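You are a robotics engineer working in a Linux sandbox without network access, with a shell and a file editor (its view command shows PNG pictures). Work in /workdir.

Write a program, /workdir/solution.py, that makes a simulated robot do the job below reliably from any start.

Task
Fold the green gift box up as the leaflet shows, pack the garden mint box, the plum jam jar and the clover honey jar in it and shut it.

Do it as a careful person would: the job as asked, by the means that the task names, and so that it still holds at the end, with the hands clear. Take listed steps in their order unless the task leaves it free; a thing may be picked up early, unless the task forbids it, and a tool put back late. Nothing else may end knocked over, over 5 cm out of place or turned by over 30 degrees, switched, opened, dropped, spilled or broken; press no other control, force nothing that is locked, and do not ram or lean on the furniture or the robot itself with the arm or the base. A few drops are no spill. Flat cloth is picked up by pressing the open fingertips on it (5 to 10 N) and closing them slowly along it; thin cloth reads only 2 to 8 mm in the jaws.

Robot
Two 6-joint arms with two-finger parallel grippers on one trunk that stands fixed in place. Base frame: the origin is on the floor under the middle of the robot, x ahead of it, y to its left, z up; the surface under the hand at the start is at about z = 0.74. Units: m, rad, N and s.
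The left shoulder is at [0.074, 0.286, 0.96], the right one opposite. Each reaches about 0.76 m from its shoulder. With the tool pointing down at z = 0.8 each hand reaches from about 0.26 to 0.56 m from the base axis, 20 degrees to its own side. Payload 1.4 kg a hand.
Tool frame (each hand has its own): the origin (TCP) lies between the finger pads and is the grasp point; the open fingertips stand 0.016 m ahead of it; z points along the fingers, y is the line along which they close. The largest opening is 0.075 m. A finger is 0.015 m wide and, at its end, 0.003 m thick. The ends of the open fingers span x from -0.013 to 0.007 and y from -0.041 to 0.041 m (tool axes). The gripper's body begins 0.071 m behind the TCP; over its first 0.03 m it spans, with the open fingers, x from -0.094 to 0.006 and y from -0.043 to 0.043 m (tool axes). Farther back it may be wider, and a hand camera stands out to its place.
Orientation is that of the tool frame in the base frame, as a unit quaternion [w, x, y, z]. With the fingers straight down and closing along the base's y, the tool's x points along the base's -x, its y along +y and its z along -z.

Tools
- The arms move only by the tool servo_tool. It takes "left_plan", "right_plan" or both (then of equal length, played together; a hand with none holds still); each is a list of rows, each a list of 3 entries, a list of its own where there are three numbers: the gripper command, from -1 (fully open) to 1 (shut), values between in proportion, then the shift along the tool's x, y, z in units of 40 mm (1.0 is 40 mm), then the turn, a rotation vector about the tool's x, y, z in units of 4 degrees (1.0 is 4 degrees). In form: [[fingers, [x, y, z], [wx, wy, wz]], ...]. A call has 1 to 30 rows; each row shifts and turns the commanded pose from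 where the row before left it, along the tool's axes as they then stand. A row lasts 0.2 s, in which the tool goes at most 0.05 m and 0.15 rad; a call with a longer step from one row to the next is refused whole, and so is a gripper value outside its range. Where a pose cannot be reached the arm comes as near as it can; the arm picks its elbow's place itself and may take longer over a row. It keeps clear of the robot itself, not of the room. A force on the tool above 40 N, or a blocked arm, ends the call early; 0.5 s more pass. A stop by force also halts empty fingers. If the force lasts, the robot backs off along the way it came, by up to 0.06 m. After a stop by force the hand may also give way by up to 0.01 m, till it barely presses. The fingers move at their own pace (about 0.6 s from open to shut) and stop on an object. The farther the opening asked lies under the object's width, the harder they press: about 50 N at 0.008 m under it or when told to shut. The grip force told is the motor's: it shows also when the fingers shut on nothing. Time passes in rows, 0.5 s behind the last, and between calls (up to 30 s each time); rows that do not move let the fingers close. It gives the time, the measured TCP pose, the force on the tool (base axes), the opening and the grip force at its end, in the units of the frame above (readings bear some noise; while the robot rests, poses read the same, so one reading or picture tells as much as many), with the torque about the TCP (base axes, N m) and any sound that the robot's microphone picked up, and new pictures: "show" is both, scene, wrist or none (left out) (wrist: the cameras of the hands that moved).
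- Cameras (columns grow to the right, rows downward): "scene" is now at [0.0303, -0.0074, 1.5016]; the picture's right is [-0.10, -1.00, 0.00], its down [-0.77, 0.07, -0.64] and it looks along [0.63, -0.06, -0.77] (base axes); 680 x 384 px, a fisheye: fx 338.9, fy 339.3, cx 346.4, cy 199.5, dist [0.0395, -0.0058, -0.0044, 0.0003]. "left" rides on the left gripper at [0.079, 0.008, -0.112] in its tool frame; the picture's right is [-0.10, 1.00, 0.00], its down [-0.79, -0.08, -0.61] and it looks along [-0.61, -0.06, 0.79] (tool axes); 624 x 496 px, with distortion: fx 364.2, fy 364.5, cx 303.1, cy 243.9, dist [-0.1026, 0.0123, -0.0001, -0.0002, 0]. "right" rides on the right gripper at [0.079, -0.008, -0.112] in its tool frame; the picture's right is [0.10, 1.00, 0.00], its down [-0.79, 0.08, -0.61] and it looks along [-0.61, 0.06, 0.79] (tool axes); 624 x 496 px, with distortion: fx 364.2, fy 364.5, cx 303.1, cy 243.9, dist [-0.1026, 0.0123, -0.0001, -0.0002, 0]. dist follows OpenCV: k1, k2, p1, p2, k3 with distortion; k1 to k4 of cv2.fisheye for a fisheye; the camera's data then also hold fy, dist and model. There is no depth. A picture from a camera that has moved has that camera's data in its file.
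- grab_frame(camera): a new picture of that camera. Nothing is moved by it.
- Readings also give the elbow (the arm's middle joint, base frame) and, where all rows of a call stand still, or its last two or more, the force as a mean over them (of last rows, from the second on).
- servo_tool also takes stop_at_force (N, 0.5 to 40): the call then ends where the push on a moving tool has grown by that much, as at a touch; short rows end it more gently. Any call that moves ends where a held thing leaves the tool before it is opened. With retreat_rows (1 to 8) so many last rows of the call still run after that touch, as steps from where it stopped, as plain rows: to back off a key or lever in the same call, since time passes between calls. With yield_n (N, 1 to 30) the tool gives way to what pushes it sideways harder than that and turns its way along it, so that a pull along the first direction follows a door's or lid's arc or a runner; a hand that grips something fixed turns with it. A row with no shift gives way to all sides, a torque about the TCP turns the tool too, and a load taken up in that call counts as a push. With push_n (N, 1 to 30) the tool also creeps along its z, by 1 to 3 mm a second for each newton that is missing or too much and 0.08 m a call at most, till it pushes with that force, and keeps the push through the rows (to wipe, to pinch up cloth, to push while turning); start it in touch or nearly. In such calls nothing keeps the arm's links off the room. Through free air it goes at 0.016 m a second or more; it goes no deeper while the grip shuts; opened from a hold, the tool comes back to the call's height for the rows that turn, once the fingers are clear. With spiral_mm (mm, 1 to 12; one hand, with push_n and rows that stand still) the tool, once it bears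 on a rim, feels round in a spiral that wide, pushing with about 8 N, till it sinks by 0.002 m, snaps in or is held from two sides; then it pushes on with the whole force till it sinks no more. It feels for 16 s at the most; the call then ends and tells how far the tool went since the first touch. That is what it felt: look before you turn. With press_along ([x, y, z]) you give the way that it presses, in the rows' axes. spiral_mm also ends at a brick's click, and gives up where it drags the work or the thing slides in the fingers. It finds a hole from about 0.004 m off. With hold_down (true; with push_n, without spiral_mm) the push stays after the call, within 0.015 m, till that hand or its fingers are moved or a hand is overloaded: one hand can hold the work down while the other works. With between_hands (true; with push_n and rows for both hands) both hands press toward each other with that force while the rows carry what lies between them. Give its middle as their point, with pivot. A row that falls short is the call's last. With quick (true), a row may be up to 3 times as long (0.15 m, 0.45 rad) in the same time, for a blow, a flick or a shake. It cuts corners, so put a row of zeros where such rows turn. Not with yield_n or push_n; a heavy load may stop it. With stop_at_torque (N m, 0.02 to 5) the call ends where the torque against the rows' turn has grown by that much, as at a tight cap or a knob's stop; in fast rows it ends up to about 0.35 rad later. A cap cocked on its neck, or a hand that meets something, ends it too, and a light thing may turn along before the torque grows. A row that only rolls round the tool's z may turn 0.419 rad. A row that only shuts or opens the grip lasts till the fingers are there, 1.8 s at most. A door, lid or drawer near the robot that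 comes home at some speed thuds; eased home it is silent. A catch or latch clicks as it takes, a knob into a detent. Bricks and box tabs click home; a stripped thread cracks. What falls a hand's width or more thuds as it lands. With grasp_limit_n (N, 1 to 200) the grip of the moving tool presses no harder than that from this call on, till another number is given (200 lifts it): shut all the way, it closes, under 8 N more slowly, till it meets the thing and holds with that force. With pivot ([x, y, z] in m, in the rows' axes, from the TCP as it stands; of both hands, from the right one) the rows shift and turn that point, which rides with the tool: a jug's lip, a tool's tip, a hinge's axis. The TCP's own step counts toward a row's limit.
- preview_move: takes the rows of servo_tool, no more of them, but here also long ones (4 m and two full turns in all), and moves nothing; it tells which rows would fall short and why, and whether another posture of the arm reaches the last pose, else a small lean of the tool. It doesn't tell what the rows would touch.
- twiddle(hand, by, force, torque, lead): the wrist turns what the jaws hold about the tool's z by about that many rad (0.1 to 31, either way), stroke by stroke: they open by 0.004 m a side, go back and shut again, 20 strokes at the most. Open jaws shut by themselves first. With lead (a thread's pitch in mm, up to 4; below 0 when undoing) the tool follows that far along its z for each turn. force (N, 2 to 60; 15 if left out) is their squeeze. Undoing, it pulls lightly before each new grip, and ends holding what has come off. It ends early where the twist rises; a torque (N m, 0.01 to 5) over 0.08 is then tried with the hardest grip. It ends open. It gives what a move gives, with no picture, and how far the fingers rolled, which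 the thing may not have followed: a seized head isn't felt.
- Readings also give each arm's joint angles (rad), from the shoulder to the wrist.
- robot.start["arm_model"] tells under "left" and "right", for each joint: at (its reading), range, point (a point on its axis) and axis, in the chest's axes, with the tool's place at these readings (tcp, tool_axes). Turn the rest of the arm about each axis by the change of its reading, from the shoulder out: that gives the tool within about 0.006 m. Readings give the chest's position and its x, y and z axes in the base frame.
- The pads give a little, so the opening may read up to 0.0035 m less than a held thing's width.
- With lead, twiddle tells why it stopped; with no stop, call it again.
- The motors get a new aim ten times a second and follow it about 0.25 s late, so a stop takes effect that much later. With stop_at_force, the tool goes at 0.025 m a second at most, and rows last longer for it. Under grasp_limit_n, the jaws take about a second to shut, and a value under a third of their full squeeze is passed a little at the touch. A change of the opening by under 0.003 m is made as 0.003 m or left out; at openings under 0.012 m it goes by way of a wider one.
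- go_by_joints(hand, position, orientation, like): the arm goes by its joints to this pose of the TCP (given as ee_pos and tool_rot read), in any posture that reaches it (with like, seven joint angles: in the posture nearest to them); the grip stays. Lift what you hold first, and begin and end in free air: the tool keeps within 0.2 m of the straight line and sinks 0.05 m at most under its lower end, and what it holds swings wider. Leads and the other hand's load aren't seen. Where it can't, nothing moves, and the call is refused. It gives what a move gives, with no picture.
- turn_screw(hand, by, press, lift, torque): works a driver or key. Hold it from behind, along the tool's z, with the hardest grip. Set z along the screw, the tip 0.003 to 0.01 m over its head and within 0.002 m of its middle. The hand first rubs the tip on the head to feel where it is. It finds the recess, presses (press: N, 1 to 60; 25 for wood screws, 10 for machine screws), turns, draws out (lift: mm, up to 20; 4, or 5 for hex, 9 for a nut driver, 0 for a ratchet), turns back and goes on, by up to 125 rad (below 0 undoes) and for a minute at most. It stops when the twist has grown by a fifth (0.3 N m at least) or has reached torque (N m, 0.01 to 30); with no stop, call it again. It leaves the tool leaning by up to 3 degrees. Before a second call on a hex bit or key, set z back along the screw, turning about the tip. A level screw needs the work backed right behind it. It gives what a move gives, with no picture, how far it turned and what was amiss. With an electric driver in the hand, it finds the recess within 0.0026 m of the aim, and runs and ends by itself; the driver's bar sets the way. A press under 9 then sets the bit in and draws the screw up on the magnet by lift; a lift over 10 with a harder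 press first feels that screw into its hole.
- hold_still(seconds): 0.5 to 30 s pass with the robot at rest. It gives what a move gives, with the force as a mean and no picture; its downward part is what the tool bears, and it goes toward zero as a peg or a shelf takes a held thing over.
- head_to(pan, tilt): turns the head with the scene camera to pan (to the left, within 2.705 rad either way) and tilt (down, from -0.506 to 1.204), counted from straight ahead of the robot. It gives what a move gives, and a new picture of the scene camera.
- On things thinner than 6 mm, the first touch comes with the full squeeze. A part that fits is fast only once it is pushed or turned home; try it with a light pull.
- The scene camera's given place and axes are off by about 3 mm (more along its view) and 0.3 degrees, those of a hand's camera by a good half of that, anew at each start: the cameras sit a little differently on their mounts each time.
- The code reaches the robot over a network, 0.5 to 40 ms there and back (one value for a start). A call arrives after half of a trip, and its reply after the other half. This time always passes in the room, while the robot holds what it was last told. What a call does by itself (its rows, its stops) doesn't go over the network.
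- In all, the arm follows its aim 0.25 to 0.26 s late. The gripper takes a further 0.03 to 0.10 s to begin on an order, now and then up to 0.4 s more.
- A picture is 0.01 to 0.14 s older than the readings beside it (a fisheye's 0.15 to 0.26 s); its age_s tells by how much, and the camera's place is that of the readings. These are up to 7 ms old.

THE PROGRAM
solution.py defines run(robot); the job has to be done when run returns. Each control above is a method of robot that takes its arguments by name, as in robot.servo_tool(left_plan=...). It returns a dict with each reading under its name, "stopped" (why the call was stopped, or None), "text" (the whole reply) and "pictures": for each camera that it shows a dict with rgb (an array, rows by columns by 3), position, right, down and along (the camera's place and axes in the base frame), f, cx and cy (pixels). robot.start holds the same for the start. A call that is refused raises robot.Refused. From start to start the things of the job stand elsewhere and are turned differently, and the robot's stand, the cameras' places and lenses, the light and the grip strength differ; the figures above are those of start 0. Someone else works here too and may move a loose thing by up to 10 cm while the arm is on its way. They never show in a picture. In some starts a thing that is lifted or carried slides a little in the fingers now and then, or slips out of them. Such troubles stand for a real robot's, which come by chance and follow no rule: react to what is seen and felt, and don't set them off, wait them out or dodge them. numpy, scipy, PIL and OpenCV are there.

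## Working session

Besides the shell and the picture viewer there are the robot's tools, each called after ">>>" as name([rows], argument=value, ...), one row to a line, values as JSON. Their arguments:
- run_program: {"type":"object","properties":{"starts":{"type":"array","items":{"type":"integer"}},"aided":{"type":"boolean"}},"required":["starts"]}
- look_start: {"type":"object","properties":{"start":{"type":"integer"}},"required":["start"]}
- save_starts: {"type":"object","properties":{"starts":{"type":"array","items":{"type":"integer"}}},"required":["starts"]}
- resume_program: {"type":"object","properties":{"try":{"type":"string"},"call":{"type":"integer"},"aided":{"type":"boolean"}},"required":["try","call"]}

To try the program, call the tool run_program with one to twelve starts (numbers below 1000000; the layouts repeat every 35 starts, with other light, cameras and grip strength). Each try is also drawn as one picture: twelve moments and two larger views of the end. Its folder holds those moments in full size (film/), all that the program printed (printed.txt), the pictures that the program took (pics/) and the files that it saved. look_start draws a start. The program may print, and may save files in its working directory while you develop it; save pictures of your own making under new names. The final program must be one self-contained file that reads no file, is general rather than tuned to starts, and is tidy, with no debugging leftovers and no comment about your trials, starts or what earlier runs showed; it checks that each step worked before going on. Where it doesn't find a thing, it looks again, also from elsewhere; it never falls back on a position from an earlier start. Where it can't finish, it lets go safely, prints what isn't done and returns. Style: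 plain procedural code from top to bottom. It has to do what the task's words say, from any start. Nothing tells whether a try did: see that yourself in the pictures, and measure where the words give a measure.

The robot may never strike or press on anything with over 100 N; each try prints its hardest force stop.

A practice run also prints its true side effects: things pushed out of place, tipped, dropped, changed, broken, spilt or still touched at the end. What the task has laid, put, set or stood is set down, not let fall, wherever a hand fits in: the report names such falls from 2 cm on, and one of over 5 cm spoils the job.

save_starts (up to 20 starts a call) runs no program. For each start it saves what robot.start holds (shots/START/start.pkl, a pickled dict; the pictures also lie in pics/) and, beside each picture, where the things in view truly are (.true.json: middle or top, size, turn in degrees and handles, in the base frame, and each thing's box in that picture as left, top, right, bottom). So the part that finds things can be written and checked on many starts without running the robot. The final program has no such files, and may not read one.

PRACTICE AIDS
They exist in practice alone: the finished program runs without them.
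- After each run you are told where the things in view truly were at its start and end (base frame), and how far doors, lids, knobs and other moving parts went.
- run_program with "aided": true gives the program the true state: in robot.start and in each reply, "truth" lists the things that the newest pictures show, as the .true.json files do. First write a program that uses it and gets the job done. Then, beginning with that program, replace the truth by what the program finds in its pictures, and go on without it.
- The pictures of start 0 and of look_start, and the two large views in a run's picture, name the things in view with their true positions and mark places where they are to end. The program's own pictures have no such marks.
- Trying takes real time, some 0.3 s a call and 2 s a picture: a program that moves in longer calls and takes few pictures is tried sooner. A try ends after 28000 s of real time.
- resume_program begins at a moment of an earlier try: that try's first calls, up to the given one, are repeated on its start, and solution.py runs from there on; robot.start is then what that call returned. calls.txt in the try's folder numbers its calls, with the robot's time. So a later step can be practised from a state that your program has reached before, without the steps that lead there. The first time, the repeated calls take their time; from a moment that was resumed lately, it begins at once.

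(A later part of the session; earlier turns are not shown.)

```bash
cd /workdir/dev && cat table.py items.py
```

```text
# ---------------------------------------------------------------- finding the blank and calibrating on it
def park(h):
    travel(h, (vec(0.34, 0.47 * SIDE[h], 0.96), hand(180 + 25 * SIDE[h], 180 + 30 * SIDE[h], 15), 75, NONE))
def find_blank():
    for pan in (0.1, 0.6, -0.5):
        read(S['robot'].head_to(pan=pan, tilt=1.0))
        wait(0.5)
        views = [snap('scene')]
        KNOWN[:3] = 0.47 * np.cos(pan + 0.35), 0.47 * np.sin(pan + 0.35), -np.pi / 2
        search_box(views, 0.216, 0.018, 170, 10)
        if search_box(views, 0.015, 0.005, 9, 3) > 0.75:
            DOUBT[:] = fit(views, (8, 4, 3, 2), loosen({}))[0]
            return
    raise RuntimeError('the flat box is not to be seen')
def in_free_air(h, q):
    p, R = fk(h, q)
    hull = p + R @ TIP + HULL @ R.T
    return (hull > [0.21, -0.62, TABLE + 0.1]).all() and (hull < [0.6, 0.62, 1.3]).all() and (hull[:, 1] * SIDE[h] > -0.32).all() and p[0] > 0.27
def go_to_viewpoint(h, dice):
    """takes the hand to one more posture from which its camera sees the blank"""
    for _ in range(9000):
        R = hand(*dice.uniform([0, 0, 0], [360, 360, 55]))
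        camera = world(dice.uniform([-110, -40, 0], [110, 150, 0])) - R @ S[h]['eye'][1][:, 2] * dice.uniform(0.25, 0.42)
        p = camera - R @ S[h]['eye'][0]
        q, margin = reading_for(h, p, R)
        if margin > 0.15 and all(in_free_air(h, between) for between in np.linspace(q, S[h]['q'], 10)[:-1]):
            travel(h, (p + R @ TIP, R, 75, NONE))
            return
    raise RuntimeError('the %s camera finds no view of the blank' % h)
def calibrate(h, count):
    """learns from pictures of the flat blank how the arm and its camera truly stand"""
    dice = np.random.default_rng(count)
    for _ in range(3):
        look()
        views = [snap('scene')]
        for _ in range(count):
            go_to_viewpoint(h, dice)
            views.append(snap(h))
        while not all(in_free_air(h, q) for q in np.linspace(S[h]['q'], S[h]['parked'], 10)[1:-1]):
            go_to_viewpoint(h, dice)
        park(h)
        before = KNOWN[:3].copy()
        look()
        if np.abs((KNOWN[:3] - before) / [0.002, 0.002, 0.01]).max() < 1:
            break
    prior, doubt = loosen({}), DOUBT.copy()
    for view in views:
        unsure = DOUBT[SLOT[view['camera']], SLOT[view['camera']]].trace() > 0.002
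        DOUBT[:] = fit([view], (45, 30, 20, 12, 8, 5, 3, 2) if unsure else (16, 12, 8, 5, 3, 2), KNOWN.copy())[0]
    DOUBT[:] = doubt
    DOUBT[:], agree = fit(views, (4, 3, 2, 2), prior)
    if agree < 40 * count:
        raise RuntimeError('the %s camera does not make out the blank' % h)

# ---------------------------------------------------------------- the table and the tray
def from_above(view, centre, cells, cell):
    """the logarithms of red, green and blue on a level grid around a point (rows along x, columns along y), and where they are known"""
    C, A, _ = camera_pose(view)
    grid = np.mgrid[-cells:cells + 1, -cells:cells + 1, 0:1][..., 0].transpose(1, 2, 0) * cell
    rays = (centre + grid - C) @ A
    image = pick(view['rgb'], project(view, rays))
    return np.log(np.float32(image) + 8).transpose(2, 0, 1), image.any(2) & (rays[..., 2] > 0.55 * np.linalg.norm(rays, axis=2))
def best_match(maps, pattern, size, centre, cell, turns, margin=1):
    """slides and turns a pattern, a function of x and y in mm, over maps; gives its best place, turn and score"""
    n, best = int(size / cell / 1000), (None, 0, -np.inf)
    x, y = np.mgrid[-n:n + 1, -n:n + 1] * cell * 1000
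    for yaw in turns:
        kernels = pattern(x * cos(yaw) + y * sin(yaw), y * cos(yaw) - x * sin(yaw))
        scores = [cv2.filter2D(np.float32(image), -1, np.float32(kernel), borderType=cv2.BORDER_CONSTANT) for image, kernel in zip(maps, kernels)]
        score = np.maximum(scores, 0).prod(0)[margin:-margin, margin:-margin] ** (1 / len(maps))
        if score.max() > best[2]:
            best = centre + cell * vec(*(np.array(np.unravel_index(score.argmax(), score.shape)) - len(score) // 2), 0), yaw, score.max()
    return best
def share(mask):
    return mask / mask.sum()
def survey_table():
    """gives how near the table's front edge is, and how far the room behind the box's place reaches"""
    (red, green, blue), _ = from_above(snap('scene'), vec(0.5, 0.1, TABLE), 100, 0.004)
    wood = wooden(red, green, blue)
    free = wood & (green > np.median(green[wood]) - 0.35) | (green - red > -0.07) & (green - blue > 0.2)
    near = np.flatnonzero(free[:88, 25:175].mean(1) < 0.3).max(initial=0)
    far = 113 + np.flatnonzero(free[113:, 107:158].mean(1) < 0.8).min(initial=88)
    return 0.1 + 0.004 * near, 0.1 + 0.004 * far
def tray_pattern(x, y):
    beyond = np.maximum(np.abs(x) - 65, np.abs(y) - 135)
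    return [(share((beyond < 0) & (beyond > -22)) - share((beyond > 0) & (beyond < 22))) / 2]
def find_tray(view, near=vec(0.45, -0.2, 0), span=0.36):
    """gives the middle of the tray at the height of its rim and its turn, or None"""
    centre, turns = vec(*near[:2], TABLE + 0.011), range(0, 180, 5)
    for cell in (0.005, 0.002):
        (red, green, blue), known = from_above(view, centre, int(span / cell), cell)
        wood = wooden(red, green, blue)
        if not wood.any():
            return None
        grey = np.clip(4 - 6 * (red - blue) / np.percentile((red - blue)[wood], 60), -1, 1)
        grey = np.where(green - red > 0.15, -1, grey) * (known & (green > np.median(green[wood]) - 0.6))
        centre, yaw, score = best_match([grey], tray_pattern, 175, centre, cell, turns)
        span, turns = 0.19, np.arange(yaw - 4, yaw + 4.1)
    return (centre, yaw) if score > 0.5 else None
def slide_tray(tray, goal):
    """the right hand takes the tray by a long rim and slides its middle to that y"""
    h = 'right'
    def way(centre, yaw):
        choices = []
        for lean in (0, 20, 40):
            for side, along in ((1, 90), (1, -90), (-1, 90), (-1, -90)):
                R = hand(yaw + along, yaw + along, lean)
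                p = centre + side * vec(cos(yaw), sin(yaw), 0) * 0.064 + UP * (0.007 * sin(lean) - 0.006)
                end, off = p + [0, goal - centre[1], 0], UP * 0.07 - R[:, 2] * 0.05
                choices.append([(place, R, 26, NONE) for place in (p + off, p, end, end + off)])
        return easiest(h, choices)
    for _ in range(3):
        travel(h, way(*tray)[0])
        before, tray = tray[0], find_tray(snap(h), tray[0], 0.26) or tray
        if np.linalg.norm(tray[0] - before) < 0.015:
            break
    above, (p, R, _, _), (end, *_), away = way(*tray)
    travel(h, above)
    move(h, [(p + UP * 0.018, R, 26, NONE)])
    settle(h)
    move(h, [(p, R, 26, -3 * UP)], speed=30)
    press = -UP * bear(h, 6)
    move(h, [(p, R, 0, press)], rest=5, grasp_limit_n=35)
    if S[h]['width'] > 1.5:
        move(h, [(end, R, 0, press + [0, 3 * np.sign(end[1] - p[1]), 0])], speed=50)
        p = end
    move(h, [(p, R, 22, NONE)], rest=2, grasp_limit_n=200)
    move(h, [(p + away[0] - end, R, 22, NONE)])
    park(h)
def blank_points(place, points):
    return points @ rz(place[2]).T / 1000 + [*place[:2], TABLE]
def tray_gap(tray, shift, points):
    """how near these points come to the tray when it is shifted that far to the left"""
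    within = np.abs((points - tray[0] - [0, shift, 0]) @ turn(UP, tray[1]))[:, :2] - [0.065, 0.135]
    return np.linalg.norm(np.maximum(within, 0), axis=1).min()
def clear_the_way(places):
    """slides the tray to the right if the blank would come near it at any of these places"""
    swept = np.vstack([blank_points(place, EDGE_POINT[EDGE_CUT]) for place in places])
    for _ in range(3):
        tray = find_tray(snap('scene'))
        if tray is None or tray_gap(tray, 0, swept) > 0.045:
            return
        S.setdefault('tray', tray[0][1])
        slide_tray(tray, tray[0][1] - next(shift for shift in np.arange(0.02, 1, 0.005) if tray_gap(tray, -shift, swept) > 0.06))
def put_tray_back():
    """slides the tray back to where it stood, as far as the box leaves room"""
    box = world(np.mgrid[-100:101:20, -60:61:20, 0:1].reshape(3, -1).T)
    for _ in range(3):
        tray = find_tray(snap('scene'))
        check(tray, 'the tray is not to be seen')
        way = S['tray'] - tray[0][1]
        shift = next((shift for shift in np.arange(0, way, 0.004) if tray_gap(tray, shift, box) < 0.02), way)
        if abs(shift) < 0.015:
            break
        slide_tray(tray, tray[0][1] + shift)
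    check(abs(way) < 0.05, 'the tray is not back at its place')
def drag_blank(goal):
    """two fingertips press on the flat blank and take it to its place, stretch by stretch"""
    spots = np.c_[np.mgrid[-200:201:20, -100:260:20].reshape(2, -1).T, np.full(378, CARD)]
    flat = [i for i, name in enumerate(NAMES) if name not in S['bent']]
    spots = spots[np.isin([panel_at(spots[:, :2] + 18 * vec(cos(a), sin(a))) for a in range(0, 360, 45)], flat).all(0)]
    for tries in range(9):
        look()
        way = goal - KNOWN[:3]
        way[2] = (way[2] + np.pi) % (2 * np.pi) - np.pi
        if np.abs(way / [0.008, 0.015, 0.07]).max() < max(1, tries / 3):
            return
        places = np.linspace(KNOWN[:3], KNOWN[:3] + way / max(1, abs(way[2]) / 0.65), 6)
        paths, keys = np.array([blank_points(place, spots) for place in places]), {}
        for h in SIDE:
            distance = np.linalg.norm((paths - shoulder(h))[..., :2], axis=2)
            fault = np.max([max(0.3, S['edge'] + 0.03) - paths[..., 0], distance - 0.57, 0.27 - distance, 0 * distance], axis=(0, 1))
            aside = np.minimum(SIDE[h] * (paths[..., 1] - places[:, 1:2]), 0.12).min(0)
            k = np.argmax(aside - 10 * fault - 0.2 * np.linalg.norm(spots, axis=1) / 1000)
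            path, (x, y, _) = paths[:, k], shoulder(h) - paths[3, k]
            R = hand(*np.degrees([np.arctan2(y, x)] * 2), np.interp(distance[:, k].max(), [0.36, 0.57], [0, 40]))
            pull = 4 * (path[-1] - path[0]) / np.linalg.norm(path[-1] - path[0]) - 8 * UP
            keys[h] = [(p + UP * 0.007 * max(0, -R[2, 0]), R, 0, pull) for p in path]
            travel(h, (path[0] + UP * 0.08, R, 0, NONE))
        before = KNOWN[:2].copy()
        look(*SIDE)
        if np.linalg.norm(KNOWN[:2] - before) < 0.012:
            move_both(*[[(p + UP * 0.012, R, 0, NONE)] for p, R, _, _ in (keys[h][0] for h in SIDE)])
            move_both(*[[(*keys[h][0][:3], -8 * UP)] for h in SIDE], speed=30)
            for h in SIDE:
                bear(h, 8)
            move_both(*[[(p, R, 0, pull * [1, 1, 0] + S[h]['aim'][3]) for p, R, _, pull in keys[h]] for h in SIDE], speed=50)
            move_both(*[[(p + UP * lift, R, 0, NONE) for lift in (0, 0.09)] for p, R, _, _ in (keys[h][-1] for h in SIDE)])
            KNOWN[:3] = places[-1]
        for h in SIDE:
            park(h)
    raise RuntimeError('the blank cannot be brought to a working place')
def workplace(offset):
    """the place for folding, turned by so many degrees from the left arm's line"""
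    return vec(S['x'], 0.17, np.arctan2(-0.13, S['x'] - 0.06) + np.radians(offset))
def lay_out():
    for h in SIDE:
        park(h)
        S[h]['parked'] = S[h]['q']
    find_blank()
    for h in SIDE:
        calibrate(h, 7)
    S['edge'], far = survey_table()
    S['x'] = max(np.clip(far - 0.3, 0.355, 0.375), S['edge'] + 0.075)
    clear_the_way([*np.linspace(KNOWN[:3], workplace(-68), 6), workplace(-50)])
    drag_blank(workplace(-68))
    read(S['robot'].head_to(pan=0.1, tilt=1.0))
    for h in SIDE:
        calibrate(h, 10)

# ---------------------------------------------------------------- finding and packing the gifts
def lid_pattern(x, y):
    r = np.hypot(x, y)
    return [(share(r < 21) + share((r > 15) & (r < 21))) / 2 - share((r > 23) & (r < 31))]
def mint_pattern(x, y):
    leaf, top = np.hypot(x - 18, y + 2.5), (np.abs(x) < 35) & (np.abs(y) < 22.5)
    white, around = top & (x < 0), (np.abs(x + 17.5) < 25) & (np.abs(y) < 30)
    return [share(leaf < 9) - share(top & (leaf > 14) & (leaf < 26)), share(white) - share(around & ~white)]
# height at which it is sought (mm), its looks from the logarithms of red, green and blue, pattern, turns, least score
LOOKS = {'garden mint box': (26, lambda r, g, b: [np.clip(g - r, -0.1, 0.15), (r + b) / 2], mint_pattern, range(0, 360, 8), 0.08),
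         'plum jam jar': (34, lambda r, g, b: [np.clip(r + b - 2 * g, 0, 0.6)], lid_pattern, [0], 0.13),
         'clover honey jar': (34, lambda r, g, b: [r + g - b], lid_pattern, [0], 0.1)}
# place in the box, lean of the hand, fingertips above the foot and beyond the middle (mm), squeeze
GRASPS = {'garden mint box': ((37, 3), 36, 13, 6, 14), 'plum jam jar': ((-17, 28), 50, 26, 9, 30), 'clover honey jar': ((-43, -18), 32, 24, 5, 30)}
def find_item(name, view, near, span, packed=False):
    """gives the place of the item's foot and its turn, or None"""
    height, looks, pattern, turns, least = LOOKS[name]
    centre = vec(*near[:2], TABLE + 0.004 + height / 1000)
    for cell in (0.003, 0.001):
        cells = int((span + 0.045) / cell)
        colours, known = from_above(view, centre, cells, cell)
        known &= colours.max(0) > np.percentile(colours[0], 75) - 0.7
        card = cv2.erode(np.uint8(colours[1] - colours[0] > 0.12), np.ones([int(0.024 / cell)] * 2))
        known &= cv2.dilate(card, np.ones([int(0.03 / cell)] * 2)) == 0
        if not packed:
            known &= (np.abs(local(centre + np.mgrid[-cells:cells + 1, -cells:cells + 1, 0:1][..., 0].transpose(1, 2, 0) * cell)[..., :2]) > [104, 66]).any(2)
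        if not known.any():
            return None
        maps = [np.where(known, image, np.median(image[known])) for image in looks(*colours)]
        centre, yaw, score = best_match(maps, pattern, 54, centre, cell, turns, int(0.045 / cell))
        span, turns = 0.006, np.arange(yaw - 8, yaw + 9, 2) if len(turns) > 1 else turns
    S['score'] = score
    return (centre - UP * height / 1000, yaw) if score > least else None
def grasp_for(name, foot, yaw):
    """the fingertips' place and the hand's orientation and azimuth for taking the item"""
    _, lean, up, beyond, _ = GRASPS[name]
    home = np.degrees(np.arctan2(*(shoulder('right') - foot)[1::-1]))
    choices = []
    for azimuth in (yaw, yaw + 180) if name == 'garden mint box' else home + np.array(sorted(range(-120, 121, 15), key=abs)):
        p, R = foot + vec(-cos(azimuth) * beyond, -sin(azimuth) * beyond, up) / 1000, hand(azimuth, azimuth, lean)
        if (np.abs(local(p + HULL @ R.T)[:, :2]) > [125, 90]).any(1).all():
            choices.append([(p, R, azimuth), (p + UP * 0.06, R)])
    check(choices, 'the %s stands too near the box' % name)
    return easiest('right', choices)[0]
def look_closely(name, foot, yaw, span):
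    """the right hand's camera looks for the item around that place"""
    azimuth = grasp_for(name, foot, yaw)[2]
    turns = [hand(azimuth, azimuth, lean) for lean in (10, 20, 30, 40, 50)]
    travel('right', easiest('right', [[(foot + UP * 0.034 - R[:, 2] * 0.09 + UP * 0.03 * abs(R[2, 0]), R, 75, NONE)] for R in turns])[0])
    return find_item(name, snap('right'), foot, span)
def seek(name):
    """finds the item outside the box from the head, also turned aside, and then from near by"""
    for pan in (-0.1, -0.7, 0.3):
        park('right')
        read(S['robot'].head_to(pan=pan, tilt=1.0))
        wait(0.5)
        found = find_item(name, snap('scene'), vec(0.45, -0.18), 0.3)
        read(S['robot'].head_to(pan=0.1, tilt=1.0))
        for _ in range(3):
            before, found = found, found and look_closely(name, *found, 0.1)
            if found and np.linalg.norm(found[0] - before[0]) < 0.015:
                return found
    return None
def take_to_box(name, foot, yaw):
    h, ((x, y), lean, up, beyond, squeeze) = 'right', GRASPS[name]
    p, R, _ = grasp_for(name, foot, yaw)
    move(h, [(p + UP * 0.04, R, 70, NONE)])
    settle(h)
    move(h, [(p, R, 70, NONE)], speed=60)
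    settle(h)
    check(np.linalg.norm(tip(h)[0] - p) < 0.01, 'something is in the way at the %s' % name)
    move(h, [(p, R, 0, NONE)], rest=5, grasp_limit_n=squeeze)
    size = S[h]['width']
    check(37 < size < 51, 'the %s is not in the hand' % name)
    def over(x, y, height, width=0, press=0):
        return pose((x, y + beyond, up + height), hand(-90, -90, lean), width, -UP * press)
    S['load'] = name
    move(h, [(p + UP * 0.055, R, 0, NONE)], speed=100)
    check(S[h]['width'] > 30, 'the %s has slipped out' % name)
    move(h, [over(155, -15, 85), over(x, y - 4, 85)], speed=120)
    check(S[h]['width'] > 30, 'the %s has slipped out' % name)
    settle(h)
    move(h, [over(x, y, 17)], speed=70)
    settle(h)
    move(h, [over(x, y, 2, press=3)], speed=30, rest=2)
    move(h, [over(x, y, 3, size + 9)], rest=2, grasp_limit_n=200)
    S['load'] = None
    move(h, [over(x, y - 6, 30, size + 9), over(x, y - 18, 90, size + 9), over(170, -20, 90, size + 9)])
def pack(name):
    look()
    found = seek(name)
    if found:
        look()
        take_to_box(name, *found)
    park('right')
    found = find_item(name, look()[0], world(NONE), 0.075, packed=True)
    check(found and (np.abs(local(found[0])[:2]) < [80, 50]).all(), 'the %s is not in the box' % name)
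def pack_all():
    for name in GRASPS:
        persist(pack, name, hands=['right'])
```

```bash
cd /workdir/dev && cat lid.py dbg.py stages.py chk.py pr dr.py fl.py pin.py
```

```text
# ---------------------------------------------------------------- wings, tuck flap and lid
def on_wing(h, degrees, gap=0, push=1, d=42):
    """shut fingertips behind the lower outer corner of the upright lid's wing"""
    along, normal = vec(cos(degrees), -sin(degrees), 0), vec(sin(degrees), cos(degrees), 0)
    toward = np.interp(degrees, (0, 40, 140), (-12, -22, -90))
    R = hand(toward, toward, np.interp(degrees, (0, 140), (42, 56)))
    return sided(h, vec(87.1, 60, 123) + along * d + normal * (5 + gap), R, 0, -normal * 3 * push)
def fold_wing(h):
    """shut fingertips sweep the wing in, while the other hand holds the opposite wall"""
    name, most = h + ' wing', 168
    stand_by(other(h), 40)
    grip_side(other(h), *((-12, 30) if h == 'left' else (-16, 46)))
    carry(other(h), vec(0.415, 0.17, -np.pi / 2))
    for _ in range(3):
        first = angle(name)
        travel(h, on_wing(h, min(first, 60), 22, 0, 100))
        look(h)
        move(h, [on_wing(h, min(first, 60), 22, 0, 80), on_wing(h, min(first, 60), 22, 0)])
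        settle(h, 2.5)
        move(h, [on_wing(h, a) for a in np.linspace(first, most, 12)], speed=70)
        settle(h, 2.5, 2)
        wait(6)
        move(h, [on_wing(h, a, push=0) for a in (140, 115, 95)] + [on_wing(h, 80, 20, 0, 60), on_wing(h, 45, 20, 0, 100)])
        look(h, expect={name: 95})
        if angle(name) > 89:
            break
        most = 173
    check(angle(name) > 85, 'the %s does not stay in' % name)
    stand_by(h)
    release_side(other(h))
    stand_by(other(h))
def fold_wings():
    for h in SIDE:
        persist(fold_wing, h, then={h + ' wing': 60})
def lid_point(x, lid, s, off=0):
    return vec(x, 60 - s * sin(lid) + off * cos(lid), 64.5 + s * cos(lid) + off * sin(lid))
def tuck_point(x, lid, tuck, d, off=0):
    a = lid + tuck
    return lid_point(x, lid, 114.4) + vec(0, off * cos(a) - d * sin(a), d * cos(a) + off * sin(a))
def on_tuck(lid, tuck, width, force=NONE, out=0, off=0):
    """the right hand with the tuck flap between its jaws"""
    return pose(tuck_point(45 + out * sin(65), lid, tuck, 24 + out * cos(65), off), turn([1, 0, 0], lid + tuck) @ hand(0, 0, 65), width, force)
def fold_tuck():
    h, lid, tuck = 'right', angle('lid'), angle('tuck')
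    travel(h, pose((190, 40, 250), hand(0, 0, 50), 50))
    travel(h, on_tuck(lid, tuck, 50, out=90))
    look(h)
    move(h, [on_tuck(lid, tuck, 50)])
    settle(h)
    move(h, [on_tuck(lid, tuck, 0)], rest=5, grasp_limit_n=40)
    check(1 < S[h]['width'] < 8, 'the tuck flap is not in the hand')
    move(h, [on_tuck(lid, tuck, 0, (0, 0, -7))] + [on_tuck(-2, max(a, tuck), 0, (0, 2, -7)) for a in (15, 40, 65, 90)], speed=90)
    wait(2)
    move(h, [on_tuck(a, 84 - 1.1 * a, 0, (0, -f, -g)) for a, f, g in ((8, 3, 7), (18, 3, 6), (28, 1, 5), (36, 0, 4))], speed=70)
    settle(h, 3)
    move(h, [on_tuck(22, 52, 0)], rest=0)
    move(h, [on_tuck(22, 52, 30, off=8)], rest=2, grasp_limit_n=200)
    move(h, [on_tuck(22, 52, 30, out=80, off=8)])
    look(h, expect={'lid': 14, 'tuck': 49})
    check(angle('tuck') > 30, 'the tuck flap does not stay bent')
def astride(lid, tuck, roll, width, push=0, draw=0, gap=0):
    """the right hand astride the lid's front crease, its front finger on the tuck flap"""
    a = lid + tuck
    force = vec(0, -cos(a), -sin(a)) * push + vec(0, -sin(a), cos(a)) * draw
    return finger('right', tuck_point(3, lid, tuck, 32, 3 + gap), turn([1, 0, 0], roll) @ hand(0, 0, 50), width, [0, -1, 0], force)
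def on_top(lid, roll, width, press=0, gap=0):
    """the same hand with its rear finger on the lid"""
    return finger('right', lid_point(3, lid, 75, 3 + gap), turn([1, 0, 0], roll) @ hand(0, 0, 50), width, [0, 1, 0], -vec(0, cos(lid), sin(lid)) * press)
def backstop(gap, push=0, out=0):
    """the left hand's shut fingers behind the back wall"""
    return pose((-10 - out, 66 + gap, 36), turn([1, 0, 0], -15) @ hand(180, 180, 25), 0, (0, -push, 0))
def shut_lid():
    """the right hand tips the lid and guides its tuck flap in behind the front wall, while the left one keeps the box from sliding"""
    h, lid, tuck = 'right', angle('lid'), angle('tuck')
    travel(h, pose(tuck_point(130, lid, tuck, 32, 50), hand(0, 0, 55), 44))
    move(h, [astride(lid, tuck, 0, 44, gap=22), astride(lid, tuck, 0, 44, gap=8)])
    settle(h)
    move(h, [astride(lid, tuck, 0, 44), astride(max(lid, 27), max(tuck, 54), 4, 44, 1), astride(max(lid, 38), max(tuck, 62), 8, 44, 2)], speed=50)
    settle(h, 2.5, 2)
    travel('left', pose((-190, 50, 90), hand(180, 180, 30), 0))
    look('left', expect={'lid': 33, 'tuck': 70})
    move('left', [backstop(14, out=150), backstop(14, out=40), backstop(8)])
    settle('left')
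    move('left', [backstop(0)], speed=40)
    for lid, tuck, roll, width, push, draw, back in ((45, 75, 15, 46, 3.5, 0, 2), (50, 95, 25, 44, 6, 1, 4), (54, 112, 30, 42, 6.5, 3, 5),
                                                     (61, 117, 30, 40, 6, 5, 5.5), (71, 111, 28, 46, 4.5, 6, 4.5)):
        move_both([backstop(0, back)], [astride(lid, tuck, roll, width, push, draw)], speed=50)
        settle(h, 2.5, 2)
        truth(h)
    move_both([backstop(0, 1)], [on_top(76, 14, 54, 7)], speed=40, grasp_limit_n=200)
    truth(h)
    move_both([backstop(0)] * 2, [on_top(83, 4, 72, 8), on_top(91, 0, 75, 12)], speed=40)
    bear(h, 15)
    truth(h)
    move('left', [backstop(12), backstop(14, out=150), pose((-190, 50, 110), hand(180, 180, 30), 0)])
    wait(8)
    move(h, [on_top(90, 0, 75, 0, 5), on_top(90, 0, 75, 0, 90)])
    stand_by(h, 40)
    look(*SIDE, expect={'lid': 90, 'tuck': 88})
    check(angle('lid') > 86 and angle('tuck') > 78, 'the lid is not shut')
def close_lid():
    persist(fold_tuck, hands=['right'], then={'lid': 14, 'tuck': 40})
    shut_lid()
def tidy_up():
    for h in SIDE:
        park(h)
    if 'tray' in S:
        persist(put_tray_back, hands=['right'])

# ======== development only
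import pickle, sys, traceback
np.set_printoptions(suppress=True,linewidth=200)
TN={'front wall':'front','back wall':'back','lid':'lid','tuck flap':'tuck'}
for _s in SIDE: TN.update({_s+' front ear':_s+' front ear',_s+' back ear':_s+' back ear',_s+' outer wall':_s+' outer',_s+' wall top':_s+' top',_s+' inner wall':_s+' inner',_s+' lid wing':_s+' wing'})
AB={n:''.join(w[0] for w in n.split()) if ' ' in n else {'front':'F','back':'B'}.get(n,n) for n in NAMES}
TRUE={}
class Log:
    def __init__(s, robot):
        s.r = robot; s.start = robot.start; s.Refused = robot.Refused; s.log = []; s.n = 0
        s.keep('start', {}, robot.start)
    def keep(s, name, kw, r):
        d = {k: v for k, v in r.items() if k != 'pictures'}
        d['pictures'] = {c: {k: (v if k != 'rgb' else cv2.imencode('.jpg', v[:, :, ::-1], [1, 97])[1]) for k, v in p.items()} for c, p in (r.get('pictures') or {}).items()}
        d['known']=KNOWN.copy(); d['at']=caller()
        s.log.append((s.n, name, kw, d))
        if d['pictures']:
          for t in r.get('truth',[]):
            k=t['name'].replace('green gift box','').strip()
            if k in TN: TRUE[TN[k]]=t['now']
            else: TRUE[k or 'box']=t
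    def __getattr__(s, name):
        def f(**kw):
            s.n += 1
            r = getattr(s.r, name)(**kw)
            s.keep(name, kw, r)
            for l in r.get('text','').split('\n'):
                if 'lick' in l or 'ound' in l or 'thud' in l or 'out of reach' in l: print('! #%d'%s.n,caller(),l[:150])
            if r.get('stopped'): print('! #%d'%s.n,caller(),'STOP',str(r['stopped'])[:110])
            return r
        return f
def caller():
    f=sys._getframe(); out=[]
    while f:
        n=f.f_code.co_name
        if f.f_globals is globals() and n[0]!='<' and n not in('caller','f','keep','send','move','move_both','travel','settle','bear','look','snap','wrapped','run','where','truth','wait','__init__','after_look','check'): out.append('%s:%d'%(n,f.f_lineno-f.f_code.co_firstlineno))
        f=f.f_back
    return out[0] if out else ''
def where(h,t=''):
    p,R=tip(h); Q=box_frame()[1]
    print('   m #%d'%S['robot'].n,caller(),t,h[0],local(p).round(1),'err',((p-S[h]['aim'][0])@Q*1000).round(),'F',(S[h]['force']@Q).round(),'w',round(S[h]['width'],1),S[h]['grip'])
def state(): return ' '.join('%s=%.0f'%(AB[k],v) for k,v in TRUE.items() if k in AB and abs(v)>1.5)
def truth(*cams):
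    for c in ('scene',*cams): S['robot'].grab_frame(camera=c)
    b=TRUE.get('box'); print('  T #%d'%S['robot'].n,caller(),b and (b['centre'],b['yaw'],b['tilt']),state())
def wrap(name,after):
    f=globals()[name]
    def wrapped(*a,**k):
        try: r=f(*a,**k)
        except RuntimeError as e:
            if name=='look': after(None,*a,**k)
            raise
        after(r,*a,**k); return r
    globals()[name]=wrapped
def after_look(views,*hands,expect={}):
    b=TRUE.get('box'); e=''
    if b: e='err %.0f %.0f %.0f'%(*(KNOWN[:2]-b['centre'][:2])*1000,np.degrees(KNOWN[2])-b['yaw'])+(' TILT %d'%b['tilt'] if b['tilt']>1 else '')
    print('L #%d'%S['robot'].n,caller(),'%.0f %.0f %.0f'%(KNOWN[0]*1000,KNOWN[1]*1000,np.degrees(KNOWN[2])),e,views and ','.join('%d/%d'%(v['agree'],v['belied']) for v in views),' '.join('%s %.0f(%.0f)'%(AB[k],angle(k),TRUE.get(k,-99)) for k in expect),'|',state())
wrap('look',after_look)
wrap('move',lambda r,h,*a,**k:where(h)); wrap('move_both',lambda r,*a,**k:[where(h) for h in SIDE]); wrap('settle',lambda r,h,*a,**k:where(h,'settled')); wrap('bear',lambda r,h,*a,**k:where(h,'bear %.0f'%r))
wrap('find_tray',lambda r,v,*a:print('tray',v and v['camera'],r,[TRUE.get('preserves tray',{}).get(k) for k in('centre','yaw')])); wrap('survey_table',lambda r:print('table',np.round(r,3)))
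def after_cal(r,h,n):
    e=KNOWN[SLOT[h]]; print('cal',h[0],(e[6:9]*1000).round(),np.degrees(e[12:18]).round(1),'scene',(KNOWN[SLOT['scene']][:3]*1000).round(1),np.degrees(KNOWN[SLOT['scene']][3:]).round(2))
wrap('calibrate',after_cal)
def after_item(r,name,view,near,span,packed=False):
    t=TRUE.get(name,{}); c=t.get('centre',[0,0,0])
    print('item #%d'%S['robot'].n,name[:5],view['camera'][0],'%.2f'%S.get('score',0),r and ('err',((r[0]-c)[:2]*1000).round(),round((r[1]-t.get('yaw',0)+180)%360-180) if 'mint' in name else ''),'true',local(c).round() if packed else c,t.get('tilt'))
wrap('find_item',after_item)
def mark(name):
    S.setdefault('marks',{})[name]=pickle.dumps(({k:v for k,v in S.items() if k not in('robot','reply','marks')},KNOWN,DOUBT,TRUE))
    print('MARK',name,S['robot'].n)
def run(robot):
    robot=Log(robot)
    begin(robot)
    first=0
    if 'RESUME' in globals():
        for name,st in RESUME.items():
            s,k,d,t=pickle.loads(st)
            if np.abs(s['left']['q']-S['left']['q']).max()+np.abs(s['right']['q']-S['right']['q']).max()<0.01:
                S.update(s); S.setdefault('clicks',0); KNOWN[:]=k; DOUBT[:]=d; TRUE.update(t); first=[n for n,_ in STAGES].index(name[0])+1
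    old=sys.stdout; sys.stdout=open('out.txt','w')
    try:
        for name,f in STAGES[first:]:
            f(); mark(name)
            if name==LAST: break
    except Exception: traceback.print_exc(file=sys.stdout); print(traceback.format_exc()[-200:],file=old)
    finally:
        pickle.dump(robot.log,open('log.pkl','wb')); pickle.dump(S.get('marks',{}),open('marks.pkl','wb')); sys.stdout.close(); sys.stdout=old
STAGES=[('lay',lay_out),('flaps',bend_flaps),('ears',fold_back_ears),('front',fold_front),('fears',fold_front_ears),('right',fold_right_side),('left',fold_left_side),('pack',pack_all),('wings',fold_wings),('lid',close_lid),('tidy',tidy_up)]
# dry run against an ideal robot: chk.py [starts...]
import traceback,sys,numpy as np,pickle,geo,io,contextlib
from lay import load
EDGE=dict(zip(range(35),[22,19,22,22,19,19,32,19,27,19,22,32,19,22,27,19,27,22,22,22,22,27,19,27,22,32,27,22,32,32,32,22,19,32,19]))
src=open('/workdir/solution.py').read().split('\nRESUME=')[0]
def dry(st,hits):
    G={}; exec(src,G); S=G['S']; K=G['KNOWN']; last={}; th=load(st); T={}
    P=np.array([th[n]['centre'] for n in('garden mint box','clover honey jar','plum jam jar')]) if 'plum jam jar' in th and 'clover honey jar' in th and 'garden mint box' in th else None
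    if 'preserves tray' in th: c,yaw=np.array(th['preserves tray']['centre']),th['preserves tray']['yaw']
    else: c,yaw=P[1].copy(),np.degrees(np.arctan2(*(P[0]-P[2])[1::-1]))+90
    c[2]=.751; T.update(c=c,yaw=yaw,gone=set())
    def items():
        d=np.array([-np.sin(np.radians(yaw)),np.cos(np.radians(yaw)),0]); s=np.sign((th['garden mint box']['centre']-c)@d) if 'garden mint box' in th else 1
        return {n:T['c']+d*.083*k*s for n,k in(('garden mint box',1),('clover honey jar',0),('plum jam jar',-1))}
    def note(k,d):
        fr=sys._getframe(); names=[]
        while fr:
            if fr.f_code.co_filename=='<string>' and fr.f_code.co_name not in('f','plan','move','send','run','target','settle','move_both','wrapped','<listcomp>','<lambda>'): names.append('%s:%d'%(fr.f_code.co_name,fr.f_lineno-fr.f_code.co_firstlineno))
            fr=fr.f_back
        w='<'.join([n for n in names if not n.startswith(('travel','persist'))][:2]); h=hits.setdefault(w,{}); h[k]=min(h.get(k,(999,0)),(d,st))
    def check(h,q):
        p,R=G['true_pose'](h,q); O,Q=G['box_frame'](); geo.KNOWN[:]=K
        Pp=last[h]={k:v for k,v in geo.place(G['local'](p+R@G['TIP']),Q.T@R,S[h]['opening'],h).items()}; o='left' if h=='right' else 'right'
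        Wd={k:O+X@Q.T/1000 for k,X in Pp.items()}; last[h]=np.vstack(list(Wd.values()))[::3]
        m=np.minimum(q-G['Q_LOW'],G['Q_HIGH']-q)
        if m.min()<.07: note(h[0]+'.q%d'%(m.argmin()+1),np.degrees(m.min()))
        if q[2]<.55: note(h[0]+'.far',np.degrees(q[2]))
        fr=sys._getframe(); tr=False
        while fr: tr|=fr.f_code.co_name=='travel'; fr=fr.f_back
        ang={n:G['angle'](n) for n in G['NAMES'][1:]}
        for k,X in Pp.items():
            W=Wd[k]
            if k[0]!='f' or tr:
                if X[:,2].min()<8: note(h[0]+'.'+k+'/table',X[:,2].min())
                if X[:,2].min()<260:
                  for n,d in geo.panel_dist(X[::2],ang).items():
                    if d<10: note(h[0]+'.'+k+'/'+n,d)
            for n,ci in items().items():
                d=np.hypot(np.maximum(np.linalg.norm((W-ci)[:,:2],axis=1)-.03,0),np.maximum(W[:,2]-.783,0)).min()*1000
                if d<8 and n not in T['gone'] and n!=T.get('now'): note(h[0]+'.'+k+'/'+n[:5],d)
            if k not in('arm','motor') and W[np.abs(W[:,1])<.45,0].min(initial=1)<0.19: note(h[0]+'.'+k+'/BODY',W[:,0].min()*1000)
            d=(EDGE[st]/100+.45+(W[:,2]-.74)*.5-W[:,0])[(W[:,1]>-.05)&(W[:,2]<1.0)].min(initial=1)*1000
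            if d<10: note(h[0]+'.'+k+'/leaflet',d)
        if o in last:
            d=geo.cKDTree(last[h]).query(last[o])[0].min()*1000
            if d<22: note('hands',d)
    st0=G['steps']; cnt=[0]
    def steps(h,q0,q1,w,*a):
        r=st0(h,q0,q1,w,*a); cnt[0]+=1
        if len(r)>2 and sys._getframe(1).f_code.co_name=='travel':
            for q,_ in r[::2]: check(h,q)
        elif cnt[0]%3==0: check(h,S[h]['target'])
        return r
    G['steps']=steps
    def find_blank(): b=th['green gift box']; K[:3]=*b['centre'][:2],np.radians(b['yaw'])
    def look(*h,expect={}): G['believe'](expect); return [{'camera':'scene'}]
    def slide(tray,goal,f=G['slide_tray']): f(tray,goal); print(st,'tray shift %.2f to %.2f'%(goal-T['c'][1],goal),file=sys.stderr); T['c']=np.array([T['c'][0],goal,T['c'][2]])
    def find_item(name,*a,packed=False):
        T['now']=name; T['gone'].add(name)
        if packed: T['now']=None; return G['world']((0,0,0)),0
        return (items()[name]*[1,1,0]+[0,0,.745],yaw)
    G.update(find_blank=find_blank,look=look,snap=lambda c:{'camera':c},fit=lambda *a:(G['DOUBT'],9999),find_tray=lambda *a:(T['c'],yaw),slide_tray=slide,survey_table=lambda:(EDGE[st]/100,EDGE[st]/100+.47),find_item=find_item,truth=lambda *a:0)
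    if FAST: G['calibrate']=lambda *a:0
    class Fake:
        Refused=Exception
        def __init__(s,st):
            s.start=dict(pickle.load(open(f'/workdir/shots/{st}/start.pkl','rb'))); s.d=dict(s.start,pictures={}); s.t=0; s.n=0
        def put(s,h,q):
            k=-G['SIDE'][h]; s.d[h+'_joint angles']=[k*q[0],q[1],0,q[2],q[3],k*q[4]+np.pi/2,k*q[5]]; check(h,q)
        def servo_tool(s,**k):
            for h in('left','right'):
                if h+'_plan' in k: s.put(h,S[h]['target']); n=len(k[h+'_plan']); s.d[h+'_width']=max(S[h]['opening'],0)/1000 or (.044 if T.get('now') else {14:.062,9:.062}.get(k.get('grasp_limit_n'), .009 if {'grip_side','latch_side'}&{f.name for f in traceback.extract_stack()} else .003))
            s.t+=n*.2+.5; s.n+=1
            for h in('left','right'): s.d[h+'_wrist_force']=list(-S[h]['aim'][3])
            s.d['text']='heard: click, click'
            return dict(s.d)
        def __getattr__(s,n): return lambda **k:dict(s.d)
    r=Fake(st); G['run'](r)
    return r.t,r.n
args=sys.argv[1:]; FAST='f' in args; starts=range(35) if 'all' in args else [int(a) for a in args if a.isdigit()] or [5]; hits={}
for st in starts:
    t=dry(st,hits)
    if len(starts)<4: print(st,'sim time, calls',np.round(t))
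for w,h in hits.items():
  if not any(x in w for x in('latch_side','slide_tray:2','carry:1')): print(w,', '.join('%s %.0f@%d'%(k,*v) for k,v in h.items()))
#!/bin/sh
# pr RUN [grep pattern]; default hides move lines
for d in $(ls -d /workdir/runs/$1*); do echo "== $(basename $d)"; if [ -n "$2" ]; then grep -E "$2" $d/out.txt; else grep -vE '^   m |^    |\^\^' $d/out.txt; fi | sed -E 's/  */ /g; s/\[ /[/g; s/ \]/]/g; s/\. / /g; s/\.\]/]/g; s/array//g; s/np.float64//g' | cut -c1-${W:-170}; done
# dr.py RUN n1 n2 ... : pictures of these calls with the model as it stood after the look
import sys,pickle
exec(''.join(open('/workdir/dev/'+f).read() for f in ('arm.py','vis.py','see.py','table.py')))
from lg import load,rgb
np.set_printoptions(suppress=True,linewidth=200,precision=3)
class R0:
    def __init__(s,st): s.start=st
def start(run):
    log=load(run); st=dict(log[0][3]); st['pictures']={c:rgb(p) for c,p in st['pictures'].items()}; begin(R0(st)); return log
def draw(view,reach=3,size=620):
    im=view['rgb'][:,:,::-1].copy(); turns,shifts=panels_in_room(); C,A,_=camera_pose(view)
    W=np.einsum('nij,nj->ni',turns[EDGE_PANEL],EDGE_POINT/1000)+shifts[EDGE_PANEL]; U=project(view,(W-C)@A)
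    if view['camera']=='scene':
        lo,hi=U.min(0)-15,U.max(0)+15; k=min(size/(hi-lo)[0],size*.795/(hi-lo)[1]); o=(lo+hi)/2*k-[size/2,size*.4]
    else: k=size/624; o=np.zeros(2)
    im=cv2.warpAffine(im,np.array([[k,0,-o[0]],[0,k,-o[1]]]),(size,int(size*.795)),flags=cv2.INTER_CUBIC)
    pt=lambda u:tuple(int(v) for v in np.clip(np.rint(u*k-o),-999,9999))
    for u in U: cv2.circle(im,pt(u),1,(255,0,0),-1)
    P,_,g,of,_=match_edges(view,reach,turns,shifts,EDGE_PANEL>=0)
    if len(P):
      for u,e in zip(project(view,(P+g*(of/(g*g).sum(1))[:,None]-C)@A),of): cv2.circle(im,pt(u),1,(0,255,255) if abs(e)<1.2 else (0,0,255),-1)
    return im if view['camera']=='scene' else im[::-1,::-1].copy()
def sheet(ims,n=3):
    while len(ims)%n and len(ims)>n: ims.append(ims[0]*0)
    cv2.imwrite('t.jpg',np.vstack([np.hstack(ims[i:i+n]) for i in range(0,len(ims),n)]),[1,90])
if __name__=='__main__':
    import os
    ims=[]
    for a in sys.argv[1:]:
        if '_' in a: log=start(a); continue
        n=int(a); nxt=next((e for e in log[n:] if e[1]!='grab_frame'),log[-1]); KNOWN[:]=nxt[3]['known']
        for c,p in log[n][3]['pictures'].items():
            v=as_view(c,rgb(p)); im=draw(v,size=int(os.environ.get('SZ',500))) if not os.environ.get('RAW') else (v['rgb'][::-1,::-1,::-1] if c!='scene' else cv2.resize(v['rgb'][40:334,130:500,::-1],(624,496),interpolation=cv2.INTER_CUBIC)).copy()
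            cv2.putText(im,'%s %s'%(a,c),(4,16),0,0.55,(0,255,255),1); ims.append(im)
    sheet(ims,int(os.environ.get('N',3)))
# fl.py RUN n0 n1 : both hands' tips and forces (box frame) for these calls
import sys
exec(open('/workdir/dev/tq.py').read())
from lg import load
log=load(sys.argv[1]); S['left']={};S['right']={}
for n,name,kw,d in log[int(sys.argv[2]):int(sys.argv[3])+1]:
    if name in('grab_frame','preview_move'): continue
    KNOWN[:]=d['known']; read(d); Q=box_frame()[1]
    print(n,d['at'],*['%s %s F%s w%.0f'%(h[0],local(tip(h)[0]).round().astype(int),(S[h]['force']@Q).round().astype(int),S[h]['width']) for h in SIDE],str(d['stopped'] or '')[:30])
import sys,re,glob
for pat in sys.argv[1:]:
  for run in sorted(glob.glob('/workdir/runs/'+pat+'*')):
    L=open(run+'/out.txt').read().split('\n'); out=[]; cur=None
    for l in L:
        l=re.sub(r'\[ +','[',re.sub(r' +',' ',l)).replace('. ',' ').replace('.]',']').replace(' ]',']')
        m=re.match(r'L #\d+ pinch:\d+ .* (\w+) (-?\d+)\((-?\d+)\) \|',l)
        if m: out.append('\n  %s'%m[1] if m[1]!=cur else ''); cur=m[1]; out.append(' <%s>'%m[3]); continue
        m=re.match(r' m #\d+ pinch:(\d+) l .* err \[(.*)\] F \[(\S+) (\S+) (\S+)\] w (\S+)',l)
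        if m and int(m[1]) in range(19,25): out.append(' %s:%s%s'%(m[1],m[5],'(%s)'%m[2].replace(' ',',') if m[1] in('19',) else '/w%.0f'%float(m[6])))
        if 'STOP' in l and 'pinch' in l: out.append(' STOP')
    print(run[14:],''.join(out))
```

```bash
cd /workdir/dev && python3 pin.py 077 && for s in 5 22; do grep -nE "pinch|STOP" /workdir/runs/077_start$s/out.txt | tail -42 | sed -E 's/  */ /g; s/\[ /[/g; s/ \]/]/g; s/\. / /g; s/\.\]/]/g' | cut -c1-150 | head -24; done
```

```text
077_start1 
077_start11 
  ri <-0> 19:20(-3,-4,-6) 21:13/w66 24:19/w57 <25>
  li <-0> 19:17(-1,-3,-3) 21:13/w59 24:15/w55 <26>
  lw <0> 19:20(-3,-9,-7) 21:16/w53 24:19/w49 <21>
  rbe <0> 19:19(-2,-7,-7) 21:14/w62 24:14/w0 <7> 19:20(-3,-8,-8) 21:14/w63 24:19/w47 <32>
  lbe <0> 19:19(-2,-7,-6) 21:14/w56 24:16/w48 <26> 19:18(-2,-9,-5) 21:13/w47 24:16/w43 <52>
  F <-0> 19:25(-7,-11,-4) 21:16/w59 24:14/w59 <23> 19:26(-4,-10,-3) 21:14/w56 24:15/w54 <34>
077_start22 
  ri <0> 19:19(-2,1,1) 21:14/w59 24:21/w56 <27>
  li <0> 19:21(-1,-0,2) 21:15/w61 24:19/w50 <27>
  lw <0> 19:24(-1,-12,-1) 21:18/w53 24:22/w50 <24>
  rbe <0> 19:21(-2,-5,-0) 21:15/w49 24:21/w49 <28> 19:22(-3,-2,-1) 21:15/w44 24:24/w10 <72>
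  lbe <0> 19:23(-1,-4,1) 21:16/w55 24:18/w49 <28> 19:22(-2,-6,0) 21:15/w50 24:18/w13 <68>
  F <0> 19:31(-6,-9,-1) 21:22/w57 STOP <0> 19:36(-6,-10,-1) STOP <0> 19:34(-6,-10,-1) STOP
077_start5 
  ri <-0> 19:22(-0,-2,-1) 21:14/w64 24:21/w57 <21>
  li <-0> 19:21(-0,-2,0) 21:16/w62 24:16/w56 <27>
  lw <0> 19:23(-1,-6,-3) 21:17/w56 24:18/w50 <20>
  rbe <0> 19:20(-2,-5,-2) 21:16/w60 24:20/w50 <24> 19:20(-2,-7,-3) 21:14/w48 24:20/w43 <45>
  lbe <0> 19:21(-1,-4,-1) 21:17/w58 24:17/w50 <21> 19:21(-1,-1,-1) 21:16/w53 24:15/w46 <42>
  F <-0> 19:29(-5,-10,-3) 21:22/w60 24:9/w0 <3> 19:32(-7,-8,-2) STOP <4> 19:36(-7,-9,-3) 21:23/w60 24:16/w59 <24> 19:34(-8,-8,-2) STOP <24> 19:30(-8,-8,-2) 21:25/w58 24:15/w53 <38>
139: m #288 pinch:26 l [-116.3 82.4 22.5] err [1 -4 -0] F [2 3 7] w 66.0 0.1
140: m #289 pinch:27 l [-125 87.2 82.3] err [-1 1 1] F [-0 -1 -1] w 66.2 0.1
141:L #291 pinch:13 367 154 -87 err -2 4 0 234/1,81/0 lbe 43(42) | rbe=87 ri=21 lbe=42 li=26 lw=20
152:L #308 pinch:13 367 154 -86 err -3 3 1 216/0,105/0 F -0(-0) | rbe=87 ri=21 lbe=87 li=26 lw=20
153: m #310 pinch:17 l [-33 -96.2 14.2] err [2 -5 -2] F [-0 0 1] w 75.0 0.1
154: m #311 pinch:18 settled l [-34.9 -92.5 15.1] err [0 -1 -1] F [0 -2 0] w 75.0 0.1
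155: m #313 pinch:19 l [-40.4 -101 2.1] err [-5 -10 -3] F [-4 -3 29] w 74.8 0.0
156: m #315 pinch:21 l [-39.9 -99.1 4.5] err [-5 -6 -1] F [-2 -2 22] w 59.6 10.6
157: m #317 pinch:24 l [-40.9 -71.9 6.8] err [-6 8 -22] F [1 -0 9] w 0.0 0.1
158: m #318 pinch:25 l [-40.2 -74.3 6.9] err [-5 14 -15] F [1 3 9] w 0.0 0.1
159: m #319 pinch:26 l [-39.3 -103.9 26] err [-4 -10 1] F [-0 1 6] w 74.0 0.1
160: m #321 pinch:27 l [-35.6 -100.5 84.2] err [-1 1 0] F [0 -0 -3] w 74.4 0.1
161:L #323 pinch:13 359 155 -86 err -3 3 0 222/4,106/0 F 3(3) | F=3 rbe=87 ri=21 lbe=87 li=26 lw=20
162: m #325 pinch:17 l [-36.3 -94.4 14.8] err [-1 -3 -1] F [-0 0 1] w 74.4 0.0
163: m #327 pinch:18 settled l [-34.5 -90.5 15.7] err [0 1 -0] F [0 -1 1] w 74.4 0.0
164: m #329 pinch:19 l [-41.6 -99.5 2.4] err [-7 -8 -2] F [-6 -1 32] w 74.2 0.1
165:! #331 pinch:21 STOP stopped in row 2 (left hand): the force on the tool passed its limit at 44 N (the readings are from after the 
178:L #361 pinch:13 364 154 -87 err -3 3 0 209/0,101/1 F 3(4) | F=4 rbe=87 ri=21 lbe=87 li=26 lw=20
179: m #363 pinch:17 l [-36.9 -94.4 12.9] err [-2 -3 -3] F [-0 0 2] w 75.0 0.1
180: m #367 pinch:18 settled l [-34.8 -89.8 16.5] err [0 2 1] F [-0 1 -1] w 75.0 0.1
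181: m #369 pinch:19 l [-41.8 -100.6 2.2] err [-7 -9 -3] F [-5 -6 36] w 74.2 0.0
182: m #371 pinch:21 l [-41.7 -97.9 4.6] err [-7 -5 -1] F [-2 -2 23] w 60.4 4.8
183: m #373 pinch:24 l [-41.3 -79.7 27.4] err [-6 0 -1] F [1 -0 16] w 59.0 8.8
184: m #374 pinch:25 l [-40.8 -90 20.8] err [-6 -1 -1] F [-0 2 15] w 58.8 7.2
117: m #256 pinch:24 l [95.1 88.1 7.4] err [-3 2 -15] F [2 -4 24] w 9.7 13.1
118: m #257 pinch:25 l [95.8 86.4 5] err [-10 0 -12] F [-2 -1 14] w 2.7 12.9
119: m #258 pinch:26 l [119.2 87.6 23.4] err [5 2 1] F [1 -1 6] w 65.6 0.0
120: m #259 pinch:27 l [122.1 86.8 86.2] err [2 1 5] F [-1 -1 -0] w 66.2 0.1
121:L #261 pinch:13 376 171 -92 err 3 4 0 118/0,80/2 rbe 71(72) | ri=27 rbe=72 li=27 lw=24
131:L #277 pinch:13 381 165 -93 err 2 4 -1 211/0,73/3 lbe 0(0) | ri=27 rbe=88 li=26 lw=24
132: m #278 pinch:17 l [-123 86.2 11.7] err [0 0 -2] F [-0 1 1] w 66.4 0.0
133: m #280 pinch:18 settled l [-123.2 86.8 12.4] err [-0 1 -1] F [-0 -1 -2] w 66.4 0.2
134: m #281 pinch:19 l [-123.9 82.4 3.3] err [-1 -4 1] F [3 -1 23] w 65.9 0.0
135: m #282 pinch:21 l [-123.6 83.3 2.8] err [-4 -3 0] F [-2 -0 16] w 55.1 9.6
136: m #283 pinch:24 l [-107.7 82.8 27.3] err [-3 -3 0] F [-3 1 18] w 48.9 10.3
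137: m #284 pinch:25 l [-118.2 80.7 21.6] err [-5 -5 2] F [-2 3 15] w 45.4 8.9
138: m #285 pinch:26 l [-121.4 82 24] err [-4 -4 1] F [0 3 7] w 65.9 0.1
139: m #286 pinch:27 l [-125.3 85.9 83] err [-1 -0 2] F [-0 -0 -1] w 66.4 0.1
140:L #288 pinch:13 381 166 -91 err 2 6 -0 223/0,74/1 lbe 29(28) | ri=27 rbe=87 li=26 lbe=28 lw=24
141: m #289 pinch:17 l [-124 84.3 11.5] err [-1 -2 -2] F [0 -1 1] w 66.4 0.0
142: m #291 pinch:18 settled l [-122.2 85.6 13.3] err [1 -0 0] F [-1 -1 -1] w 66.4 0.1
143: m #292 pinch:19 l [-124.7 80.4 2.7] err [-2 -6 0] F [2 -2 22] w 66.2 0.1
144: m #293 pinch:21 l [-119.6 80.8 2.7] err [-3 -5 0] F [0 -0 15] w 50.0 2.0
145: m #294 pinch:24 l [-94.8 80.4 10.1] err [9 -6 -15] F [-2 1 18] w 13.2 12.4
146: m #295 pinch:25 l [-94.8 79.1 5.3] err [17 -7 -13] F [3 0 13] w 2.2 60.5
147: m #296 pinch:26 l [-120.5 80.4 23.6] err [-2 -6 1] F [1 2 8] w 65.9 0.1
148: m #297 pinch:27 l [-127.3 87 83.9] err [-3 1 3] F [-1 0 -2] w 66.4 0.1
149:L #299 pinch:13 380 167 -90 err 3 5 -0 226/0,84/1 lbe 69(68) | ri=27 rbe=87 li=26 lbe=68 lw=24
```

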